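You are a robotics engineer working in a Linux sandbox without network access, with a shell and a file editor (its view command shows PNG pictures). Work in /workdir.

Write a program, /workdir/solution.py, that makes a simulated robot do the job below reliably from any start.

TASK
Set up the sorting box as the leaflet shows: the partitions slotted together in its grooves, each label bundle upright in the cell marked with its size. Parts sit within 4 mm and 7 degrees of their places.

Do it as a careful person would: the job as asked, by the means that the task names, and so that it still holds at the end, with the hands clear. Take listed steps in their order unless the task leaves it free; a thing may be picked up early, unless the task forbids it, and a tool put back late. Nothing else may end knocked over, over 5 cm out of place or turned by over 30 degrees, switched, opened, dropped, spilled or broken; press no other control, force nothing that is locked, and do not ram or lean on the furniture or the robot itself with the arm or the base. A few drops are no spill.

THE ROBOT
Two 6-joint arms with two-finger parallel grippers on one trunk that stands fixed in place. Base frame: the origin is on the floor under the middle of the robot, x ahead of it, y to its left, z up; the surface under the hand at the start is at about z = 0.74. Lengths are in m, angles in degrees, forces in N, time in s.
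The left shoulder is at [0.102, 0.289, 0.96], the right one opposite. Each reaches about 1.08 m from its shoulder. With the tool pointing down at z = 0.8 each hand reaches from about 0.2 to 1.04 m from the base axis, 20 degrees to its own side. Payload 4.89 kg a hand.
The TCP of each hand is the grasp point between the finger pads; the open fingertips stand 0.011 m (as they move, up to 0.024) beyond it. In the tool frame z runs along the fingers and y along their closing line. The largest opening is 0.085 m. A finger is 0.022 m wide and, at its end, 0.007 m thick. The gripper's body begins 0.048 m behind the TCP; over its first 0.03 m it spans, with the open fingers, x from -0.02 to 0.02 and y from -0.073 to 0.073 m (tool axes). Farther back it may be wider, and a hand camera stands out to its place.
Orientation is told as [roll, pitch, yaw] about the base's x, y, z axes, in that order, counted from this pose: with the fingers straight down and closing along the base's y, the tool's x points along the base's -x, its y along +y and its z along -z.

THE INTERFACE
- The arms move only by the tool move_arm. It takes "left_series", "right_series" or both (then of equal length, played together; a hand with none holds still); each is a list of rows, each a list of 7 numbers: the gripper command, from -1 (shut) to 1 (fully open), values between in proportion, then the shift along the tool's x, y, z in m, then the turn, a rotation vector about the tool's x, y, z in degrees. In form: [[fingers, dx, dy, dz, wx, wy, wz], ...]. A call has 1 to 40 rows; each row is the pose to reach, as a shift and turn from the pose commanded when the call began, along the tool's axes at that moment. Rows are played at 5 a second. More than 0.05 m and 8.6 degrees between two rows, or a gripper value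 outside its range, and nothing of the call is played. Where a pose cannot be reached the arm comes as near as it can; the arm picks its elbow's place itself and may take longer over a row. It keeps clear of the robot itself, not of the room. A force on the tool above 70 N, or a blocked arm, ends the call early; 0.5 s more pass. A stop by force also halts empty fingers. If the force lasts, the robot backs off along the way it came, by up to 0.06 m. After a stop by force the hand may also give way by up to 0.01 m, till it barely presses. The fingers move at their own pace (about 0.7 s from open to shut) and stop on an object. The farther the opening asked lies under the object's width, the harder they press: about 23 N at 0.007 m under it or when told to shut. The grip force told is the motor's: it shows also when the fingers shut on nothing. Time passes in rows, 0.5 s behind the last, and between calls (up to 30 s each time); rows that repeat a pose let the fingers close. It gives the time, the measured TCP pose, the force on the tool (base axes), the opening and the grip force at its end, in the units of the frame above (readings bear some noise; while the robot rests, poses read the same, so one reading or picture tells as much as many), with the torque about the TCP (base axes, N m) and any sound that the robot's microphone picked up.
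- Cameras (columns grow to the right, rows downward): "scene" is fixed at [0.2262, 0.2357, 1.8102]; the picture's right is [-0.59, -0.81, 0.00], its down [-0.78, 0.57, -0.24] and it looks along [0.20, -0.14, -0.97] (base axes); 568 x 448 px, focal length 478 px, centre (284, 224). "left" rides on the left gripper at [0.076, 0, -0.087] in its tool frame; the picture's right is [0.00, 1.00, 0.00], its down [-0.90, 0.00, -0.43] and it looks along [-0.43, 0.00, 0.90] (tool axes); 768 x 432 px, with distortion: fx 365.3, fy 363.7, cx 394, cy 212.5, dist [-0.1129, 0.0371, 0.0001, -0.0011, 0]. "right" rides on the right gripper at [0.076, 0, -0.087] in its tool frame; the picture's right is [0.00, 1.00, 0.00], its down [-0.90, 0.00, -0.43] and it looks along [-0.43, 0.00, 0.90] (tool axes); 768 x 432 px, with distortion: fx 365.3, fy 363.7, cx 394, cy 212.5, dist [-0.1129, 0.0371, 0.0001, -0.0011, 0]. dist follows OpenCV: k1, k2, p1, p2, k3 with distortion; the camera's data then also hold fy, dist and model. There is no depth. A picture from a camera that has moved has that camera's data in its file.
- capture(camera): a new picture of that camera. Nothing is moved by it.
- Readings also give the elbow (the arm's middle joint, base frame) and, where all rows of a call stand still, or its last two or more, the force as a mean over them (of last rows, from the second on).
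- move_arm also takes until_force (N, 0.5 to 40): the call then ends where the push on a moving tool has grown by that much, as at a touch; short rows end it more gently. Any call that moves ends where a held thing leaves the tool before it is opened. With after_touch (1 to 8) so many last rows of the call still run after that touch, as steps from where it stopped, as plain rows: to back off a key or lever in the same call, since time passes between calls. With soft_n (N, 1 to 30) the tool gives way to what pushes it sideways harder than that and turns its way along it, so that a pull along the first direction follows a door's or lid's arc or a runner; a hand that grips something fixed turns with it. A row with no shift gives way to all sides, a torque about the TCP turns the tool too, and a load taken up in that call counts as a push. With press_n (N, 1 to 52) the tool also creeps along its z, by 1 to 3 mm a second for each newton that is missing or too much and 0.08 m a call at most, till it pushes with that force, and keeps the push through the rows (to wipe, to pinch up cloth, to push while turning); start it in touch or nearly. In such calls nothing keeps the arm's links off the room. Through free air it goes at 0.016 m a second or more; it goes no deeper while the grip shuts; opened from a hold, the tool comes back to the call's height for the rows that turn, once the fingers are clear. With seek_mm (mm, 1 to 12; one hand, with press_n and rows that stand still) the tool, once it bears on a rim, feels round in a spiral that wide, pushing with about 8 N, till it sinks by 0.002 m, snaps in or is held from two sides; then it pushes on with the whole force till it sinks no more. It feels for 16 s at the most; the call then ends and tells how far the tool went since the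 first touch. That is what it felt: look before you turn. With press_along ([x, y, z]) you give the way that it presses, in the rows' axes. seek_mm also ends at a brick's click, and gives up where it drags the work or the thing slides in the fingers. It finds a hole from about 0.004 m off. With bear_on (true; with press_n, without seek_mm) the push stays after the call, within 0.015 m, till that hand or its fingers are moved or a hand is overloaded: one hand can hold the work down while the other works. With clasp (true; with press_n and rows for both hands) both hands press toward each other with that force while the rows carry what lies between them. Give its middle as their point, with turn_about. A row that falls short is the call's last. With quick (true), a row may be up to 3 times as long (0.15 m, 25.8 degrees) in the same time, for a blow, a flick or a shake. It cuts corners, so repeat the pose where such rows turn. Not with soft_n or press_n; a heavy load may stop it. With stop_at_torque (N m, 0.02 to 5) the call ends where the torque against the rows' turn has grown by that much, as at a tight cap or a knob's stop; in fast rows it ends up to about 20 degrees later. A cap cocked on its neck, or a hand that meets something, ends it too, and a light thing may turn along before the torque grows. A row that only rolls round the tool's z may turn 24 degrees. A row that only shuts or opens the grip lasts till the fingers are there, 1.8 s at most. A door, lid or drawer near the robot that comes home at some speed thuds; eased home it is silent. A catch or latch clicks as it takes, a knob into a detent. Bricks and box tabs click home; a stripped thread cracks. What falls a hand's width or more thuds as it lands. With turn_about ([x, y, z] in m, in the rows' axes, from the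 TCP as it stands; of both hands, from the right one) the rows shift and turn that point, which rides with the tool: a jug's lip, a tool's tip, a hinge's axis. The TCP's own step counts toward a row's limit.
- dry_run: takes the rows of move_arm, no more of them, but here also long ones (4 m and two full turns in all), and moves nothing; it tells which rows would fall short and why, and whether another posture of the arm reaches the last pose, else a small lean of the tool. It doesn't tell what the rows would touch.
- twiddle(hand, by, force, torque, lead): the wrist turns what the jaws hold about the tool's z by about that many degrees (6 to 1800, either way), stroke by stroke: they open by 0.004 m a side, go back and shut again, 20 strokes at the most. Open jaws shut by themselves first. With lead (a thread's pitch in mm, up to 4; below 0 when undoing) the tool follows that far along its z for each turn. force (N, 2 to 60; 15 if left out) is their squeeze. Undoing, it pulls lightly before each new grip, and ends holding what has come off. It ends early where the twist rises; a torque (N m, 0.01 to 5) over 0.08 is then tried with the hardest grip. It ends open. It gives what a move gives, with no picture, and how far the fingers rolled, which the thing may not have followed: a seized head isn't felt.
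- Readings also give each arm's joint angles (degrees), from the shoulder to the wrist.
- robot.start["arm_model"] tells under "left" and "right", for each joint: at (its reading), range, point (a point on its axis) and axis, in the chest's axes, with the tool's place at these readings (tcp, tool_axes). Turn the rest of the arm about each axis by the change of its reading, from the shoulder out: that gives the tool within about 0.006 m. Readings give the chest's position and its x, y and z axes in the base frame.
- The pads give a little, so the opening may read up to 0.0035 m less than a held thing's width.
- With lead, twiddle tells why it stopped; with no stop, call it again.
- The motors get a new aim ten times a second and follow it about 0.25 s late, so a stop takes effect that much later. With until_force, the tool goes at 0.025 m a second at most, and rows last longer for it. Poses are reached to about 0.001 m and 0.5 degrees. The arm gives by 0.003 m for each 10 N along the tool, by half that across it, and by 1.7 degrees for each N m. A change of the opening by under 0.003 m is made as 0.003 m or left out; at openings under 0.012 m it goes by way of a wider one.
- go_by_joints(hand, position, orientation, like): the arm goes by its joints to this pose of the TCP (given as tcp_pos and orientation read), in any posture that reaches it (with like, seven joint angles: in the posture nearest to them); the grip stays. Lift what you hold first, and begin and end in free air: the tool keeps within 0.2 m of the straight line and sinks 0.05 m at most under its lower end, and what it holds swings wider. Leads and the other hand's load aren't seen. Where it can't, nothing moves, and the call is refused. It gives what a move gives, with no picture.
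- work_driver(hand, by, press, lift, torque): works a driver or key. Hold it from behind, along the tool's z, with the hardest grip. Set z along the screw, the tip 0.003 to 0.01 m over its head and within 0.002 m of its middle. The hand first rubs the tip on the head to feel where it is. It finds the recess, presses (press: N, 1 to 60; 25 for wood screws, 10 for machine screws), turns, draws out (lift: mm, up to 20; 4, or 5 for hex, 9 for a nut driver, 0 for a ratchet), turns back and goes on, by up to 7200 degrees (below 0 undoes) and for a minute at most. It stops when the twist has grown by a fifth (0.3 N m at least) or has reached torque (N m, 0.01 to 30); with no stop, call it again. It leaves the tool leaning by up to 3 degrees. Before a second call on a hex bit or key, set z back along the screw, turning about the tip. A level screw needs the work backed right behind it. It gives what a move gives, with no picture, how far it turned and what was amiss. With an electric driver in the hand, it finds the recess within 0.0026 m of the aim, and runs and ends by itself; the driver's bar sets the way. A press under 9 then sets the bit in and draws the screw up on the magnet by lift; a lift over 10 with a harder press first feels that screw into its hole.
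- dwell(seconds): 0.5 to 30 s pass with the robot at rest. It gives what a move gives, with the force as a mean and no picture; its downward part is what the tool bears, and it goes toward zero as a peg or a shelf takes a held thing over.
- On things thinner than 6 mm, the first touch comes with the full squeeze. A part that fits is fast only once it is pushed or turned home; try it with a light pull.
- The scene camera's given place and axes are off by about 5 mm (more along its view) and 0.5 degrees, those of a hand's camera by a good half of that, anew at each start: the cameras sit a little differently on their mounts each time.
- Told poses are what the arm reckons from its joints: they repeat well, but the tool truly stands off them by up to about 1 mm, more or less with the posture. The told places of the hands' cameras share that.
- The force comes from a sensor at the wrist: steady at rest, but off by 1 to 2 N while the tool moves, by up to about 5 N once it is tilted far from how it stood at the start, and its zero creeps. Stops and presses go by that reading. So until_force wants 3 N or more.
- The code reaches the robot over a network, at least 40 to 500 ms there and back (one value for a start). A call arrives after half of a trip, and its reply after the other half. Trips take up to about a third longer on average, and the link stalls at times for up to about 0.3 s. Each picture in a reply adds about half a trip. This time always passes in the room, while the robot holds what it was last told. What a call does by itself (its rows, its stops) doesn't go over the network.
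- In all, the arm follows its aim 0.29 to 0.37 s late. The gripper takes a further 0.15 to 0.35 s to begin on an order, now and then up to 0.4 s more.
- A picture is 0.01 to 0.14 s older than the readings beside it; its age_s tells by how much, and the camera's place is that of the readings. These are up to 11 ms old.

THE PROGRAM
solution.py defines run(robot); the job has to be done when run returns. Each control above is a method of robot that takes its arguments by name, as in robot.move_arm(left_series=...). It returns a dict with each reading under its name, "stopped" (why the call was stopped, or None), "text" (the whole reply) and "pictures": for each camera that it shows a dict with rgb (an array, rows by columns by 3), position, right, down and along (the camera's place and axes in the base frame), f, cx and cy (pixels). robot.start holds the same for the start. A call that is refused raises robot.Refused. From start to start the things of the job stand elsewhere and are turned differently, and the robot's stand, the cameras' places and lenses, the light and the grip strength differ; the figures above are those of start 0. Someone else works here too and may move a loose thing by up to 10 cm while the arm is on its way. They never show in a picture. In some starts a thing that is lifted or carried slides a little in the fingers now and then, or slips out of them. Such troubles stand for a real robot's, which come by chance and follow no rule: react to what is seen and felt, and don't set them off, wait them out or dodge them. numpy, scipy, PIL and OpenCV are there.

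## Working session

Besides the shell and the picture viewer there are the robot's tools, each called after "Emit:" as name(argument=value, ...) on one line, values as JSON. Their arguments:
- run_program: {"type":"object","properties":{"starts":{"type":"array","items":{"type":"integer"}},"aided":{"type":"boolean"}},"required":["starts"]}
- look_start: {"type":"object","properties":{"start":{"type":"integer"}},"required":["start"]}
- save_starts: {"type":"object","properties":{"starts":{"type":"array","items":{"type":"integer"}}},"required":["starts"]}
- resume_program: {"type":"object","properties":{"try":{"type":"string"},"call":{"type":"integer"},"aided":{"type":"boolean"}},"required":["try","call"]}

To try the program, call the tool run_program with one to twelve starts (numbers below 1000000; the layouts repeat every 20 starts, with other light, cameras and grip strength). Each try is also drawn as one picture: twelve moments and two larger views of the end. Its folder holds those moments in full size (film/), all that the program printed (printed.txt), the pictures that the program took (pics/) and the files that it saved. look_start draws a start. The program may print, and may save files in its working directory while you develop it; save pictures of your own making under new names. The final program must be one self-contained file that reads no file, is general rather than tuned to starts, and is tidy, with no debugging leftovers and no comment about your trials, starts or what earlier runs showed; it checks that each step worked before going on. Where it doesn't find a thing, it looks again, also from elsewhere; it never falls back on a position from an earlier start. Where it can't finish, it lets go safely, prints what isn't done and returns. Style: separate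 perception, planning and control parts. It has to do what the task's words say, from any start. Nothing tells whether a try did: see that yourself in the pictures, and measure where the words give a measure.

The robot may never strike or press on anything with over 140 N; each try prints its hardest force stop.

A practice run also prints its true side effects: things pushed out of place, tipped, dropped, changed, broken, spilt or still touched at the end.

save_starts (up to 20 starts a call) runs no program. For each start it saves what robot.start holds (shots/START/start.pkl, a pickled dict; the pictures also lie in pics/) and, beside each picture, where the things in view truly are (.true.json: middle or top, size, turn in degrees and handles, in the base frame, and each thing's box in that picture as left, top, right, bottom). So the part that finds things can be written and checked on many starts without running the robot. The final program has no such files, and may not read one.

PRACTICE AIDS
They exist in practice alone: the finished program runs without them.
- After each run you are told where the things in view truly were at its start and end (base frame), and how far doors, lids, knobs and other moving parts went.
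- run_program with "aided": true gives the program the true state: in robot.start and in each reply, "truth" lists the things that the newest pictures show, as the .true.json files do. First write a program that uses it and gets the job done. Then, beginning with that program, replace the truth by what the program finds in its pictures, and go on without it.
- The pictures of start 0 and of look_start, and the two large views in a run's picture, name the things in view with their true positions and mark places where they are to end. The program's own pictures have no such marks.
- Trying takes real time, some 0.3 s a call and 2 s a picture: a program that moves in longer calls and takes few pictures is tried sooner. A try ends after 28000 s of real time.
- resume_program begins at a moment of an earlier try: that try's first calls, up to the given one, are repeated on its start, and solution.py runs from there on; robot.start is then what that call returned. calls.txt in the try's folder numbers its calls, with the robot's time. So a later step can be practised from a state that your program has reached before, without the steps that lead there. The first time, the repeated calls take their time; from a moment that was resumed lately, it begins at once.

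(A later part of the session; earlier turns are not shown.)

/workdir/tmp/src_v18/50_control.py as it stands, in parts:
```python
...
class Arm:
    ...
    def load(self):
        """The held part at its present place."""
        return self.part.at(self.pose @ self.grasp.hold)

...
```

Emit:
run_program(starts=[121,122,123,125,127,129,131,134,136,138])

```text
start 121: the program ran to its end; ended at 684 s after 327 calls; force stops 0; side effects: none; picture: runs/038_start121/film.png
truly, at the start (base frame, m): long partition middle [0.505, 0.118, 0.766], turned -90.0 degrees; cross partition middle [0.43, 0.118, 0.77], turned -90.0 degrees; cross partition middle [0.355, 0.118, 0.77], turned -90.0 degrees; label bundle middle [0.505, -0.178, 0.773], turned -86.0 degrees; label bundle middle [0.554, -0.125, 0.773], turned 75.0 degrees; label bundle middle [0.546, -0.245, 0.773], turned -108.0 degrees; label bundle middle [0.267, -0.034, 0.769], turned 42.0 degrees; label bundle middle [0.286, -0.136, 0.773], turned -135.0 degrees; label bundle middle [0.526, -0.008, 0.773], turned 169.0 degrees; sorting box middle [0.43, -0.045, 0.772], turned -90.0 degrees; sorting board middle [0.425, -0.04, 0.749], turned -90.0 degrees; sorting box leaflet middle [0.737, 0.017, 0.873], turned -98.0 degrees; red t-shirt middle [0.585, -0.428, 0.767], its own corners (two of the hem, then the upper outer ends) [[0.674, -0.408, 0.746], [0.604, -0.349, 0.759], [0.53, -0.34, 0.755], [0.62, -0.529, 0.745]], the middle of its top edge [0.478, -0.395, 0.758], 24% lying open; folded teal t-shirt middle [0.435, 0.336, 0.77], turned -89.0 degrees; shirt tray middle [0.47, -0.435, 0.76], turned -90.0 degrees; yellow t-shirt middle [0.36, -0.427, 0.766], its own corners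 (two of the hem, then the upper outer ends) [[0.416, -0.382, 0.76], [0.413, -0.414, 0.745], [0.357, -0.399, 0.745], [0.414, -0.531, 0.745]], the middle of its top edge [0.326, -0.443, 0.748], 23% lying open
truly, at the end (base frame, m): long partition middle [0.429, -0.043, 0.778], turned -90.0 degrees; cross partition middle [0.429, -0.067, 0.782], turned 0.0 degrees; cross partition middle [0.429, -0.019, 0.782], turned 0.0 degrees; label bundle middle [0.447, 0.004, 0.785], turned -90.0 degrees; label bundle middle [0.446, -0.043, 0.785], turned -90.0 degrees; label bundle middle [0.445, -0.092, 0.785], turned -91.0 degrees; label bundle middle [0.41, 0.006, 0.785], turned -90.0 degrees; label bundle middle [0.411, -0.043, 0.785], turned -91.0 degrees; label bundle middle [0.41, -0.09, 0.785], turned -90.0 degrees
All parts are in their places.

start 122: the program ran to its end; ended at 818 s after 401 calls; force stops 0; side effects: none; picture: runs/038_start122/film.png
truly, at the start (base frame, m): long partition middle [0.605, 0.168, 0.766], turned -90.0 degrees; cross partition middle [0.53, 0.168, 0.77], turned -90.0 degrees; cross partition middle [0.455, 0.168, 0.77], turned -90.0 degrees; label bundle middle [0.702, -0.167, 0.755], turned 106.0 degrees; label bundle middle [0.534, -0.138, 0.773], turned 148.0 degrees; label bundle middle [0.626, -0.053, 0.773], turned 123.0 degrees; label bundle middle [0.39, 0.092, 0.773], turned -171.0 degrees; label bundle middle [0.648, 0.102, 0.773], turned -60.0 degrees; label bundle middle [0.346, -0.233, 0.755], turned -56.0 degrees; red t-shirt middle [0.685, -0.378, 0.767], its own corners (two of the hem, then the upper outer ends) [[0.774, -0.358, 0.746], [0.704, -0.299, 0.759], [0.63, -0.29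, 0.755], [0.72, -0.479, 0.745]], the middle of its top edge [0.578, -0.345, 0.758], 24% lying open; shirt tray middle [0.57, -0.385, 0.76], turned -90.0 degrees; yellow t-shirt middle [0.46, -0.377, 0.766], its own corners (two of the hem, then the upper outer ends) [[0.516, -0.332, 0.76], [0.513, -0.364, 0.745], [0.457, -0.349, 0.745], [0.514, -0.481, 0.745]], the middle of its top edge [0.426, -0.393, 0.748], 23% lying open; sorting box leaflet middle [0.811, 0.074, 0.873], turned -93.0 degrees; folded teal t-shirt middle [0.535, 0.386, 0.77], turned -89.0 degrees; sorting box middle [0.53, 0.005, 0.772], turned -90.0 degrees; folded teal t-shirt middle [0.541, 0.391, 0.75], turned -91.0 degrees
truly, at the end (base frame, m): long partition middle [0.529, 0.007, 0.778], turned -90.0 degrees; cross partition middle [0.529, -0.017, 0.782], turned 0.0 degrees; cross partition middle [0.529, 0.031, 0.782], turned 0.0 degrees; label bundle middle [0.546, 0.054, 0.785], turned -90.0 degrees; label bundle middle [0.547, 0.007, 0.785], turned -89.0 degrees; label bundle middle [0.547, -0.042, 0.785], turned -89.0 degrees; label bundle middle [0.51, 0.055, 0.785], turned -89.0 degrees; label bundle middle [0.511, 0.007, 0.785], turned -91.0 degrees; label bundle middle [0.511, -0.04, 0.785], turned -89.0 degrees
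All parts are in their places.

start 123: the program ran to its end; ended at 886 s after 389 calls; force stops 0; side effects: none; picture: runs/038_start123/film.png
truly, at the start (base frame, m): long partition middle [0.505, 0.068, 0.766], turned -90.0 degrees; cross partition middle [0.43, 0.068, 0.77], turned -90.0 degrees; cross partition middle [0.355, 0.068, 0.77], turned -90.0 degrees; label bundle middle [0.515, -0.047, 0.773], turned 48.0 degrees; label bundle middle [0.247, -0.138, 0.755], turned -126.0 degrees; label bundle middle [0.435, -0.225, 0.773], turned -92.0 degrees; label bundle middle [0.539, -0.179, 0.773], turned 115.0 degrees; label bundle middle [0.458, -0.329, 0.773], turned -176.0 degrees; label bundle middle [0.286, -0.031, 0.773], turned 97.0 degrees; folded teal t-shirt middle [0.435, 0.286, 0.77], turned -89.0 degrees; red t-shirt middle [0.586, -0.477, 0.767], its own corners (two of the hem, then the upper outer ends) [[0.675, -0.458, 0.746], [0.604, -0.399, 0.759], [0.53, -0.39, 0.755], [0.621, -0.579, 0.745]], the middle of its top edge [0.478, -0.445, 0.758], 24% lying open; sorting box middle [0.43, -0.095, 0.772], turned -90.0 degrees; sorting box leaflet middle [0.742, -0.111, 0.873], turned -96.0 degrees; folded teal t-shirt middle [0.441, 0.292, 0.75], turned -91.0 degrees; sorting board middle [0.425, -0.09, 0.749], turned -90.0 degrees; shirt tray middle [0.47, -0.485, 0.76], turned -90.0 degrees
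truly, at the end (base frame, m): long partition middle [0.428, -0.094, 0.778], turned -91.0 degrees; cross partition middle [0.428, -0.117, 0.782], turned 0.0 degrees; cross partition middle [0.428, -0.07, 0.782], turned 0.0 degrees; label bundle middle [0.446, -0.046, 0.785], turned -91.0 degrees; label bundle middle [0.447, -0.094, 0.785], turned -91.0 degrees; label bundle middle [0.446, -0.142, 0.785], turned -91.0 degrees; label bundle middle [0.411, -0.045, 0.785], turned -90.0 degrees; label bundle middle [0.41, -0.094, 0.785], turned -92.0 degrees; label bundle middle [0.41, -0.141, 0.785], turned -91.0 degrees
Trying again: the fingers have missed the bundle M.
All parts are in their places.

start 125: the program ran to its end; ended at 783 s after 365 calls; force stops 0; side effects: none; picture: runs/038_start125/film.png
truly, at the start (base frame, m): long partition middle [0.555, 0.268, 0.766], turned -90.0 degrees; cross partition middle [0.48, 0.268, 0.77], turned -90.0 degrees; cross partition middle [0.405, 0.268, 0.77], turned -90.0 degrees; label bundle middle [0.36, 0.041, 0.773], turned 46.0 degrees; label bundle middle [0.598, 0.056, 0.773], turned -151.0 degrees; label bundle middle [0.589, -0.081, 0.773], turned 139.0 degrees; label bundle middle [0.365, 0.254, 0.773], turned 72.0 degrees; label bundle middle [0.433, -0.028, 0.773], turned -171.0 degrees; label bundle middle [0.358, -0.037, 0.773], turned 31.0 degrees; folded teal t-shirt middle [0.485, 0.486, 0.77], turned -89.0 degrees; folded teal t-shirt middle [0.491, 0.492, 0.75], turned -91.0 degrees; sorting box middle [0.48, 0.105, 0.772], turned -90.0 degrees; sorting box leaflet middle [0.793, 0.111, 0.873], turned -80.0 degrees; sorting board middle [0.475, 0.11, 0.749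], turned -90.0 degrees; red t-shirt middle [0.635, -0.277, 0.767], its own corners (two of the hem, then the upper outer ends) [[0.725, -0.258, 0.746], [0.654, -0.199, 0.759], [0.58, -0.19, 0.755], [0.671, -0.379, 0.745]], the middle of its top edge [0.528, -0.245, 0.758], 24% lying open; shirt tray middle [0.52, -0.285, 0.76], turned -90.0 degrees
truly, at the end (base frame, m): long partition middle [0.477, 0.107, 0.778], turned -90.0 degrees; cross partition middle [0.477, 0.083, 0.782], turned 1.0 degrees; cross partition middle [0.477, 0.131, 0.782], turned 0.0 degrees; label bundle middle [0.495, 0.155, 0.785], turned -90.0 degrees; label bundle middle [0.495, 0.107, 0.785], turned -90.0 degrees; label bundle middle [0.495, 0.059, 0.785], turned -89.0 degrees; label bundle middle [0.459, 0.156, 0.785], turned -90.0 degrees; label bundle middle [0.459, 0.106, 0.785], turned -91.0 degrees; label bundle middle [0.459, 0.058, 0.785], turned -91.0 degrees
All parts are in their places.

start 127: the program ran to its end; ended at 961 s after 399 calls; force stops 0; side effects: none; picture: runs/038_start127/film.png
truly, at the start (base frame, m): long partition middle [0.555, 0.218, 0.766], turned -90.0 degrees; cross partition middle [0.48, 0.218, 0.77], turned -90.0 degrees; cross partition middle [0.405, 0.218, 0.77], turned -90.0 degrees; label bundle middle [0.345, -0.043, 0.773], turned -91.0 degrees; label bundle middle [0.572, -0.096, 0.773], turned 111.0 degrees; label bundle middle [0.4, -0.075, 0.773], turned 53.0 degrees; label bundle middle [0.353, 0.179, 0.773], turned -61.0 degrees; label bundle middle [0.366, 0.095, 0.773], turned -133.0 degrees; label bundle middle [0.556, 0.063, 0.773], turned 101.0 degrees; folded teal t-shirt middle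 [0.485, 0.436, 0.77], turned -89.0 degrees; sorting box leaflet middle [0.76, 0.036, 0.873], turned -98.0 degrees; folded teal t-shirt middle [0.491, 0.441, 0.75], turned -91.0 degrees; sorting box middle [0.48, 0.055, 0.772], turned -90.0 degrees; sorting board middle [0.475, 0.06, 0.749], turned -90.0 degrees; red t-shirt middle [0.635, -0.328, 0.767], its own corners (two of the hem, then the upper outer ends) [[0.724, -0.308, 0.746], [0.654, -0.249, 0.759], [0.58, -0.24, 0.755], [0.67, -0.429, 0.745]], the middle of its top edge [0.528, -0.295, 0.758], 24% lying open; shirt tray middle [0.52, -0.335, 0.76], turned -90.0 degrees
truly, at the end (base frame, m): long partition middle [0.48, 0.056, 0.778], turned -91.0 degrees; cross partition middle [0.48, 0.032, 0.782], turned -1.0 degrees; cross partition middle [0.48, 0.08, 0.782], turned 179.0 degrees; label bundle middle [0.498, 0.104, 0.785], turned -90.0 degrees; label bundle middle [0.498, 0.056, 0.785], turned -90.0 degrees; label bundle middle [0.497, 0.007, 0.785], turned -91.0 degrees; label bundle middle [0.462, 0.104, 0.785], turned -88.0 degrees; label bundle middle [0.462, 0.056, 0.785], turned -91.0 degrees; label bundle middle [0.461, 0.008, 0.785], turned -92.0 degrees
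Trying again: the left cross partition has slipped from the grasp.
Trying again: the right cross partition has slipped from the grasp.
Trying again: the fingers have missed the bundle L.
All parts are in their places.

start 129: the program ran to its end; ended at 896 s after 392 calls; force stops 0; side effects: none; picture: runs/038_start129/film.png
truly, at the start (base frame, m): long partition middle [0.505, 0.168, 0.766], turned -90.0 degrees; cross partition middle [0.43, 0.168, 0.77], turned -90.0 degrees; cross partition middle [0.355, 0.168, 0.77], turned -90.0 degrees; label bundle middle [0.336, -0.164, 0.773], turned -10.0 degrees; label bundle middle [0.269, -0.036, 0.769], turned 14.0 degrees; label bundle middle [0.51, -0.018, 0.773], turned 95.0 degrees; label bundle middle [0.276, -0.1, 0.771], turned 144.0 degrees; label bundle middle [0.551, 0.056, 0.773], turned 95.0 degrees; label bundle middle [0.414, -0.186, 0.773], turned 148.0 degrees; red t-shirt middle [0.585, -0.378, 0.767], its own corners (two of the hem, then the upper outer ends) [[0.674, -0.358, 0.746], [0.604, -0.299, 0.759], [0.53, -0.29, 0.755], [0.62, -0.479, 0.745]], the middle of its top edge [0.478, -0.345, 0.758], 24% lying open; sorting box middle [0.43, 0.005, 0.772], turned -90.0 degrees; sorting box leaflet middle [0.708, 0.063, 0.873], turned -95.0 degrees; shirt tray middle [0.47, -0.385, 0.76], turned -90.0 degrees; sorting board middle [0.425, 0.01, 0.749], turned -90.0 degrees; yellow t-shirt middle [0.36, -0.377, 0.766], its own corners (two of the hem, then the upper outer ends) [[0.416, -0.332, 0.76], [0.413, -0.364, 0.745], [0.357, -0.349, 0.745], [0.414, -0.481, 0.745]], the middle of its top edge [0.326, -0.393, 0.748], 23% lying open; folded teal t-shirt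 middle [0.435, 0.386, 0.77], turned -89.0 degrees
truly, at the end (base frame, m): long partition middle [0.428, 0.006, 0.778], turned -91.0 degrees; cross partition middle [0.428, -0.018, 0.782], turned 0.0 degrees; cross partition middle [0.428, 0.03, 0.782], turned 179.0 degrees; label bundle middle [0.446, 0.054, 0.785], turned -91.0 degrees; label bundle middle [0.446, 0.006, 0.785], turned -90.0 degrees; label bundle middle [0.445, -0.042, 0.785], turned -91.0 degrees; label bundle middle [0.41, 0.055, 0.785], turned -91.0 degrees; label bundle middle [0.41, 0.005, 0.785], turned -91.0 degrees; label bundle middle [0.409, -0.041, 0.785], turned -90.0 degrees
Trying again: the left cross partition has slipped from the grasp.
All parts are in their places.

start 131: the program ran to its end; ended at 760 s after 313 calls; force stops 0; side effects: none; picture: runs/038_start131/film.png
truly, at the start (base frame, m): long partition middle [0.605, 0.118, 0.766], turned -90.0 degrees; cross partition middle [0.53, 0.118, 0.77], turned -90.0 degrees; cross partition middle [0.455, 0.118, 0.77], turned -90.0 degrees; label bundle middle [0.658, -0.038, 0.773], turned 127.0 degrees; label bundle middle [0.485, -0.266, 0.773], turned -173.0 degrees; label bundle middle [0.368, -0.08, 0.77], turned 25.0 degrees; label bundle middle [0.398, -0.218, 0.773], turned 117.0 degrees; label bundle middle [0.438, -0.011, 0.773], turned 52.0 degrees; label bundle middle [0.63, -0.24, 0.773], turned -145.0 degrees; sorting box middle [0.53, -0.045, 0.772], turned -90.0 degrees; sorting board middle [0.525, -0.04, 0.749], turned -90.0 degrees; folded teal t-shirt middle [0.535, 0.336, 0.77], turned -89.0 degrees; yellow t-shirt middle [0.46, -0.427, 0.766], its own corners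 (two of the hem, then the upper outer ends) [[0.516, -0.382, 0.76], [0.513, -0.414, 0.745], [0.457, -0.399, 0.745], [0.514, -0.531, 0.745]], the middle of its top edge [0.426, -0.443, 0.748], 23% lying open; folded teal t-shirt middle [0.541, 0.341, 0.75], turned -91.0 degrees; shirt tray middle [0.57, -0.435, 0.76], turned -90.0 degrees; red t-shirt middle [0.685, -0.428, 0.767], its own corners (two of the hem, then the upper outer ends) [[0.774, -0.408, 0.746], [0.704, -0.349, 0.759], [0.63, -0.34, 0.755], [0.72, -0.529, 0.745]], the middle of its top edge [0.578, -0.395, 0.758], 24% lying open
truly, at the end (base frame, m): long partition middle [0.527, -0.042, 0.778], turned -89.0 degrees; cross partition middle [0.527, -0.066, 0.782], turned 1.0 degrees; cross partition middle [0.526, -0.019, 0.782], turned 1.0 degrees; label bundle middle [0.544, 0.005, 0.785], turned -89.0 degrees; label bundle middle [0.544, -0.042, 0.785], turned -89.0 degrees; label bundle middle [0.545, -0.091, 0.785], turned -90.0 degrees; label bundle middle [0.508, 0.006, 0.785], turned -91.0 degrees; label bundle middle [0.508, -0.043, 0.785], turned -89.0 degrees; label bundle middle [0.509, -0.09, 0.785], turned -88.0 degrees
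All parts are in their places.

start 134: the program ran to its end; ended at 650 s after 314 calls; force stops 0; side effects: none; picture: runs/038_start134/film.png
truly, at the start (base frame, m): long partition middle [0.555, 0.168, 0.766], turned -90.0 degrees; cross partition middle [0.48, 0.168, 0.77], turned -90.0 degrees; cross partition middle [0.405, 0.168, 0.77], turned -90.0 degrees; label bundle middle [0.597, -0.137, 0.773], turned 108.0 degrees; label bundle middle [0.414, -0.225, 0.773], turned 122.0 degrees; label bundle middle [0.386, -0.146, 0.773], turned -166.0 degrees; label bundle middle [0.37, 0.031, 0.773], turned -121.0 degrees; label bundle middle [0.515, -0.167, 0.773], turned 116.0 degrees; label bundle middle [0.354, 0.158, 0.773], turned -131.0 degrees; folded teal t-shirt middle [0.485, 0.386, 0.77], turned -89.0 degrees; folded teal t-shirt middle [0.491, 0.391, 0.75], turned -91.0 degrees; sorting box middle [0.48, 0.005, 0.772], turned -90.0 degrees; sorting box leaflet middle [0.765, -0.033, 0.873], turned -92.0 degrees; sorting board middle [0.475, 0.01, 0.749], turned -90.0 degrees; red t-shirt middle [0.635, -0.378, 0.767], its own corners (two of the hem, then the upper outer ends) [[0.724, -0.358, 0.746], [0.654, -0.299, 0.759], [0.58, -0.29, 0.755], [0.67, -0.479, 0.745]], the middle of its top edge [0.528, -0.345, 0.758], 24% lying open; shirt tray middle [0.52, -0.385, 0.76], turned -90.0 degrees
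truly, at the end (base frame, m): cross partition middle [0.48, -0.019, 0.782], turned 1.0 degrees; cross partition middle [0.479, 0.029, 0.782], turned 0.0 degrees; label bundle middle [0.497, 0.053, 0.785], turned -89.0 degrees; label bundle middle [0.497, 0.006, 0.785], turned -89.0 degrees; label bundle middle [0.498, -0.043, 0.785], turned -89.0 degrees; label bundle middle [0.461, 0.053, 0.785], turned -91.0 degrees; label bundle middle [0.461, 0.005, 0.785], turned -88.0 degrees; label bundle middle [0.463, -0.042, 0.785], turned -88.0 degrees
All parts are in their places.

start 136: the program ran to its end; ended at 662 s after 313 calls; force stops 0; side effects: none; picture: runs/038_start136/film.png
truly, at the start (base frame, m): long partition middle [0.555, 0.218, 0.766], turned -90.0 degrees; cross partition middle [0.48, 0.218, 0.77], turned -90.0 degrees; cross partition middle [0.405, 0.218, 0.77], turned -90.0 degrees; label bundle middle [0.57, 0.061, 0.773], turned 29.0 degrees; label bundle middle [0.368, 0.14, 0.773], turned -114.0 degrees; label bundle middle [0.582, -0.096, 0.773], turned -41.0 degrees; label bundle middle [0.322, -0.176, 0.77], turned 180.0 degrees; label bundle middle [0.443, -0.138, 0.773], turned -83.0 degrees; label bundle middle [0.59, -0.007, 0.773], turned 7.0 degrees; red t-shirt middle [0.635, -0.327, 0.767], its own corners (two of the hem, then the upper outer ends) [[0.725, -0.308, 0.746], [0.654, -0.249, 0.759], [0.58, -0.24, 0.755], [0.671, -0.429, 0.745]], the middle of its top edge [0.528, -0.295, 0.758], 24% lying open; shirt tray middle [0.52, -0.335, 0.76], turned -90.0 degrees; sorting box leaflet middle [0.756, 0.077, 0.873], turned -92.0 degrees; yellow t-shirt middle [0.41, -0.327, 0.766],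 its own corners (two of the hem, then the upper outer ends) [[0.466, -0.282, 0.76], [0.464, -0.314, 0.745], [0.407, -0.299, 0.745], [0.464, -0.431, 0.745]], the middle of its top edge [0.376, -0.343, 0.748], 23% lying open; sorting box middle [0.48, 0.055, 0.772], turned -90.0 degrees; folded teal t-shirt middle [0.485, 0.436, 0.77], turned -89.0 degrees; sorting board middle [0.475, 0.06, 0.749], turned -90.0 degrees
truly, at the end (base frame, m): long partition middle [0.478, 0.057, 0.778], turned -90.0 degrees; cross partition middle [0.478, 0.033, 0.782], turned 1.0 degrees; cross partition middle [0.478, 0.081, 0.782], turned 1.0 degrees; label bundle middle [0.496, 0.105, 0.785], turned -90.0 degrees; label bundle middle [0.495, 0.057, 0.785], turned -90.0 degrees; label bundle middle [0.496, 0.01, 0.785], turned -90.0 degrees; label bundle middle [0.459, 0.104, 0.785], turned -89.0 degrees; label bundle middle [0.46, 0.058, 0.785], turned -89.0 degrees; label bundle middle [0.46, 0.009, 0.785], turned -92.0 degrees
All parts are in their places.

start 138: the program ran to its end; ended at 806 s after 372 calls; force stops 0; side effects: none; picture: runs/038_start138/film.png
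truly, at the start (base frame, m): long partition middle [0.555, 0.168, 0.766], turned -90.0 degrees; cross partition middle [0.48, 0.168, 0.77], turned -90.0 degrees; cross partition middle [0.405, 0.168, 0.77], turned -90.0 degrees; label bundle middle [0.546, -0.225, 0.773], turned 2.0 degrees; label bundle middle [0.476, -0.187, 0.773], turned -4.0 degrees; label bundle middle [0.347, -0.061, 0.773], turned -138.0 degrees; label bundle middle [0.565, 0.018, 0.773], turned -76.0 degrees; label bundle middle [0.591, -0.085, 0.773], turned -82.0 degrees; label bundle middle [0.375, -0.192, 0.773], turned -130.0 degrees; folded teal t-shirt middle [0.485, 0.386, 0.77], turned -89.0 degrees; yellow t-shirt middle [0.41, -0.377, 0.766], its own corners (two of the hem, then the upper outer ends) [[0.466, -0.332, 0.76], [0.463, -0.364, 0.745], [0.407, -0.349, 0.745], [0.464, -0.481, 0.745]], the middle of its top edge [0.376, -0.393, 0.748], 23% lying open; folded teal t-shirt middle [0.491, 0.391, 0.75], turned -91.0 degrees; shirt tray middle [0.52, -0.385, 0.76], turned -90.0 degrees; red t-shirt middle [0.635, -0.378, 0.767], its own corners (two of the hem, then the upper outer ends) [[0.724, -0.358, 0.746], [0.654, -0.299, 0.759], [0.58, -0.29, 0.755], [0.67, -0.479, 0.745]], the middle of its top edge [0.528, -0.345, 0.758], 24% lying open; sorting box middle [0.48, 0.005, 0.772], turned -90.0 degrees; sorting board middle [0.475, 0.01, 0.749], turned -90.0 degrees
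truly, at the end (base frame, m): long partition middle [0.478, 0.007, 0.778], turned -89.0 degrees; cross partition middle [0.478, -0.017, 0.782], turned 1.0 degrees; cross partition middle [0.477, 0.031, 0.782], turned 0.0 degrees; label bundle middle [0.495, 0.054, 0.785], turned -89.0 degrees; label bundle middle [0.495, 0.006, 0.785], turned -89.0 degrees; label bundle middle [0.496, -0.042, 0.785], turned -90.0 degrees; label bundle middle [0.459, 0.053, 0.785], turned -89.0 degrees; label bundle middle [0.46, 0.006, 0.785], turned -91.0 degrees; label bundle middle [0.459, -0.041, 0.785], turned -88.0 degrees
Trying again: the bundle M has slipped from the grasp.
All parts are in their places.
```

```bash
cd /workdir; cat dev/ends.py; ls runs/038_start131 runs/038_start131/film; python dev/ends.py tmp/ends38.png runs/038_start* ; cmp solution.py runs/038_start131/solution.py && echo identical
```

```text
# ends.py out.png runs... : the last hand-camera picture of each run, cropped to the box
import sys,glob,cv2,numpy as np
ims=[]
for r in sys.argv[2:]:
    f=sorted(glob.glob(r+'/pics/*_left.png'),key=lambda g:int(g.split('/')[-1].split('_')[0]))[-1]
    im=cv2.imread(f)[::-1,::-1][60:330,180:570].copy()
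    cv2.putText(im,r.split('start')[-1],(4,20),0,0.7,(255,255,255),2); ims.append(im)
while len(ims)%4: ims.append(ims[0]*0)
cv2.imwrite(sys.argv[1],np.vstack([np.hstack(ims[i:i+4]) for i in range(0,len(ims),4)]))
runs/038_start131:
calls.txt
film
film.png
pics
printed.txt
solution.py

runs/038_start131/film:
00_0s.png
01_24s.png
02_79s.png
03_108s.png
04_141s.png
05_187s.png
06_249s.png
07_312s.png
08_388s.png
09_481s.png
10_630s.png
11_760s.png
identical
```

View /workdir/runs/038_start131/film.png

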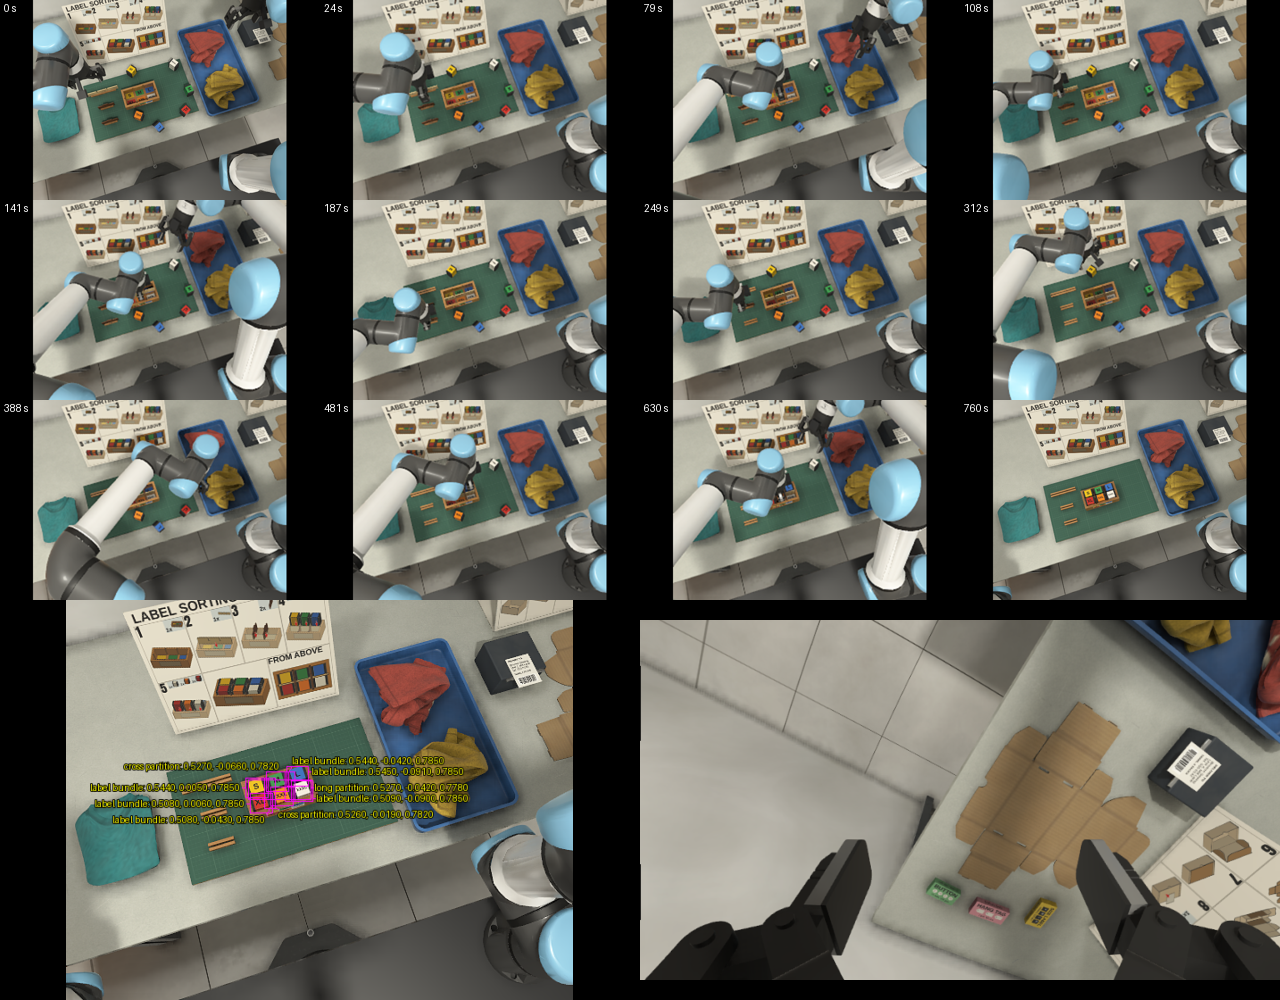

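View /workdir/tmp/ends38.png

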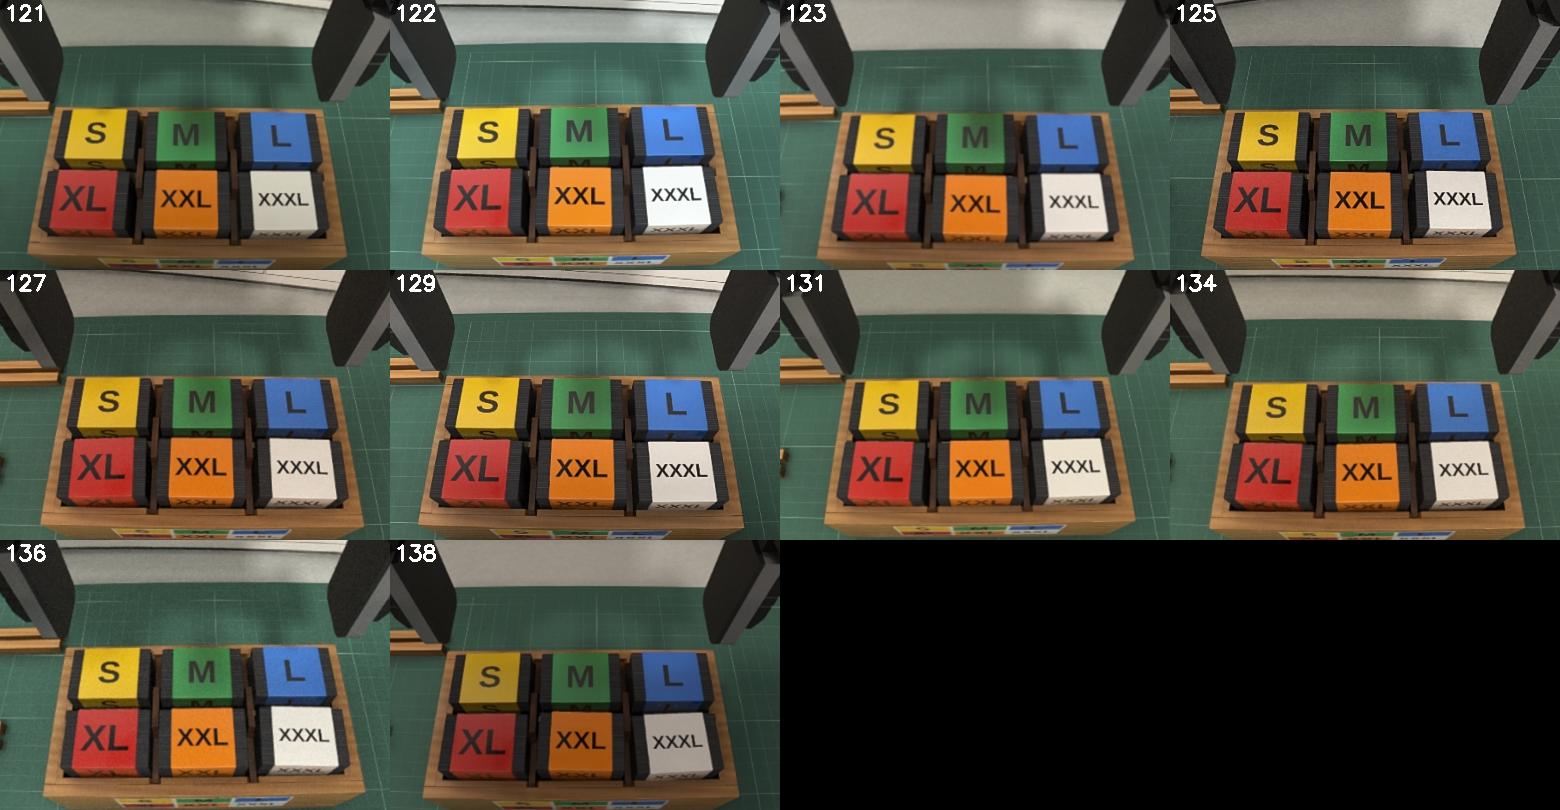

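```bash
cd /workdir && cat > tmp/meas.py <<'EOF'
import numpy as np
# true end places (mm, deg) as told after the tries: long, 2 cross, S M L XL XXL XXXL
R={121:((430,-45),[(429,-43,-90),(429,-67,0),(429,-19,0),(447,4,-90),(446,-43,-90),(445,-92,-91),(410,6,-90),(411,-43,-91),(410,-90,-90)]),
122:((530,5),[(529,7,-90),(529,-17,0),(529,31,0),(546,54,-90),(547,7,-89),(547,-42,-89),(510,55,-89),(511,7,-91),(511,-40,-89)]),
123:((430,-95),[(428,-94,-91),(428,-117,0),(428,-70,0),(446,-46,-91),(447,-94,-91),(446,-142,-91),(411,-45,-90),(410,-94,-92),(410,-141,-91)]),
125:((480,105),[(477,107,-90),(477,83,1),(477,131,0),(495,155,-90),(495,107,-90),(495,59,-89),(459,156,-90),(459,106,-91),(459,58,-91)]),
127:((480,55),[(480,56,-91),(480,32,-1),(480,80,179),(498,104,-90),(498,56,-90),(497,7,-91),(462,104,-88),(462,56,-91),(461,8,-92)]),
129:((430,5),[(428,6,-91),(428,-18,0),(428,30,179),(446,54,-91),(446,6,-90),(445,-42,-91),(410,55,-91),(410,5,-91),(409,-41,-90)]),
131:((530,-45),[(527,-42,-89),(527,-66,1),(526,-19,1),(544,5,-89),(544,-42,-89),(545,-91,-90),(508,6,-91),(508,-43,-89),(509,-90,-88)]),
134:((480,5),[None,(480,-19,1),(479,29,0),(497,53,-89),(497,6,-89),(498,-43,-89),(461,53,-91),(461,5,-88),(463,-42,-88)]),
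136:((480,55),[(478,57,-90),(478,33,1),(478,81,1),(496,105,-90),(495,57,-90),(496,10,-90),(459,104,-89),(460,58,-89),(460,9,-92)]),
138:((480,5),[(478,7,-89),(478,-17,1),(477,31,0),(495,54,-89),(495,6,-89),(496,-42,-90),(459,53,-89),(460,6,-91),(459,-41,-88)])}
seat=[(0,0,-90),(0,-24,0),(0,24,0)]+[(x,y,-90) for x in (18,-18) for y in (48,0,-48)]
for s,(b,P) in R.items():
    c=np.mean([P[1][:2],P[2][:2]],0); ok=[(np.array(p,float),np.array(q,float)) for p,q in zip(P,seat) if p]
    print(s,'box moved %.1f'%np.linalg.norm(c-b),'| worst vs box now %.1f mm'%max(np.linalg.norm(p[:2]-c-q[:2]) for p,q in ok),
          '%.0f deg'%max(abs((p[2]-q[2]+90)%180-90) for p,q in ok),'| vs box at start %.1f'%max(np.linalg.norm(p[:2]-b-q[:2]) for p,q in ok))
EOF
python tmp/meas.py; python - <<'EOF'
import json,glob
t=json.load(open('/workdir/shots/400/pics/000_scene.true.json'))
t=t if isinstance(t,list) else t.get('things',t)
for x in t:
    if 'partition' in str(x.get('name')) or 'box' in str(x.get('name')): print({k:v for k,v in x.items()})
EOF
```

```text
121 box moved 2.2 | worst vs box now 2.2 mm 1 deg | vs box at start 3.6
122 box moved 2.2 | worst vs box now 1.4 mm 1 deg | vs box at start 3.2
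123 box moved 2.5 | worst vs box now 1.1 mm 2 deg | vs box at start 2.8
125 box moved 3.6 | worst vs box now 1.0 mm 1 deg | vs box at start 4.2
127 box moved 1.0 | worst vs box now 1.4 mm 2 deg | vs box at start 1.4
129 box moved 2.2 | worst vs box now 1.4 mm 1 deg | vs box at start 3.6
131 box moved 4.3 | worst vs box now 0.7 mm 2 deg | vs box at start 5.0
134 box moved 0.5 | worst vs box now 1.8 mm 2 deg | vs box at start 1.4
136 box moved 2.8 | worst vs box now 1.4 mm 2 deg | vs box at start 3.6
138 box moved 3.2 | worst vs box now 2.1 mm 2 deg | vs box at start 3.6
{'name': 'long partition', 'centre': [0.505, 0.218, 0.766], 'size': [0.146, 0.003, 0.034], 'yaw': -90.0, 'tilt': 0, 'foot_top_z': [0.749, 0.783], 'box': [211, 169, 280, 179]}
{'name': 'cross partition', 'centre': [0.43, 0.218, 0.77], 'size': [0.074, 0.003, 0.043], 'yaw': -90.0, 'tilt': 0, 'foot_top_z': [0.749, 0.792], 'box': [229, 204, 265, 211]}
{'name': 'cross partition', 'centre': [0.355, 0.218, 0.77], 'size': [0.074, 0.003, 0.043], 'yaw': -90.0, 'tilt': 0, 'foot_top_z': [0.749, 0.792], 'box': [230, 239, 267, 246]}
{'name': 'sorting box leaflet', 'centre': [0.733, 0.048, 0.873], 'size': [0.42, 0.193, 0.265], 'yaw': -100.0, 'tilt': 0, 'foot_top_z': [0.74, 1.005], 'box': [217, 0, 445, 128]}
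{'name': 'sorting box', 'centre': [0.43, 0.055, 0.772], 'size': [0.159, 0.087, 0.046], 'yaw': -90.0, 'tilt': 0, 'foot_top_z': [0.749, 0.795], 'box': [286, 178, 366, 227]}
```

```bash
cd /workdir && cmp solution.py tmp/final_v18.py && echo same_as_final && for d in runs/038_start*; do cmp -s solution.py $d/solution.py && echo "$d same" || echo "$d DIFFERS"; done; python3 -m py_compile solution.py && echo compiles; grep -nE "truth|open\(|pickle|imwrite|\.save\(|np\.load" solution.py; wc -l solution.py
```

```text
same_as_final
runs/038_start121 same
runs/038_start122 same
runs/038_start123 same
runs/038_start125 same
runs/038_start127 same
runs/038_start129 same
runs/038_start131 same
runs/038_start134 same
runs/038_start136 same
runs/038_start138 same
compiles
2081 solution.py
```

```bash
cd /workdir && for d in runs/038_start*; do echo "== $d"; cat $d/printed.txt | head -30; done
```

```text
== runs/038_start121
All parts are in their places.
== runs/038_start122
All parts are in their places.
== runs/038_start123
Trying again: the fingers have missed the bundle M.
All parts are in their places.
== runs/038_start125
All parts are in their places.
== runs/038_start127
Trying again: the left cross partition has slipped from the grasp.
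Trying again: the right cross partition has slipped from the grasp.
Trying again: the fingers have missed the bundle L.
All parts are in their places.
== runs/038_start129
Trying again: the left cross partition has slipped from the grasp.
All parts are in their places.
== runs/038_start131
All parts are in their places.
== runs/038_start134
All parts are in their places.
== runs/038_start136
All parts are in their places.
== runs/038_start138
Trying again: the bundle M has slipped from the grasp.
All parts are in their places.
```

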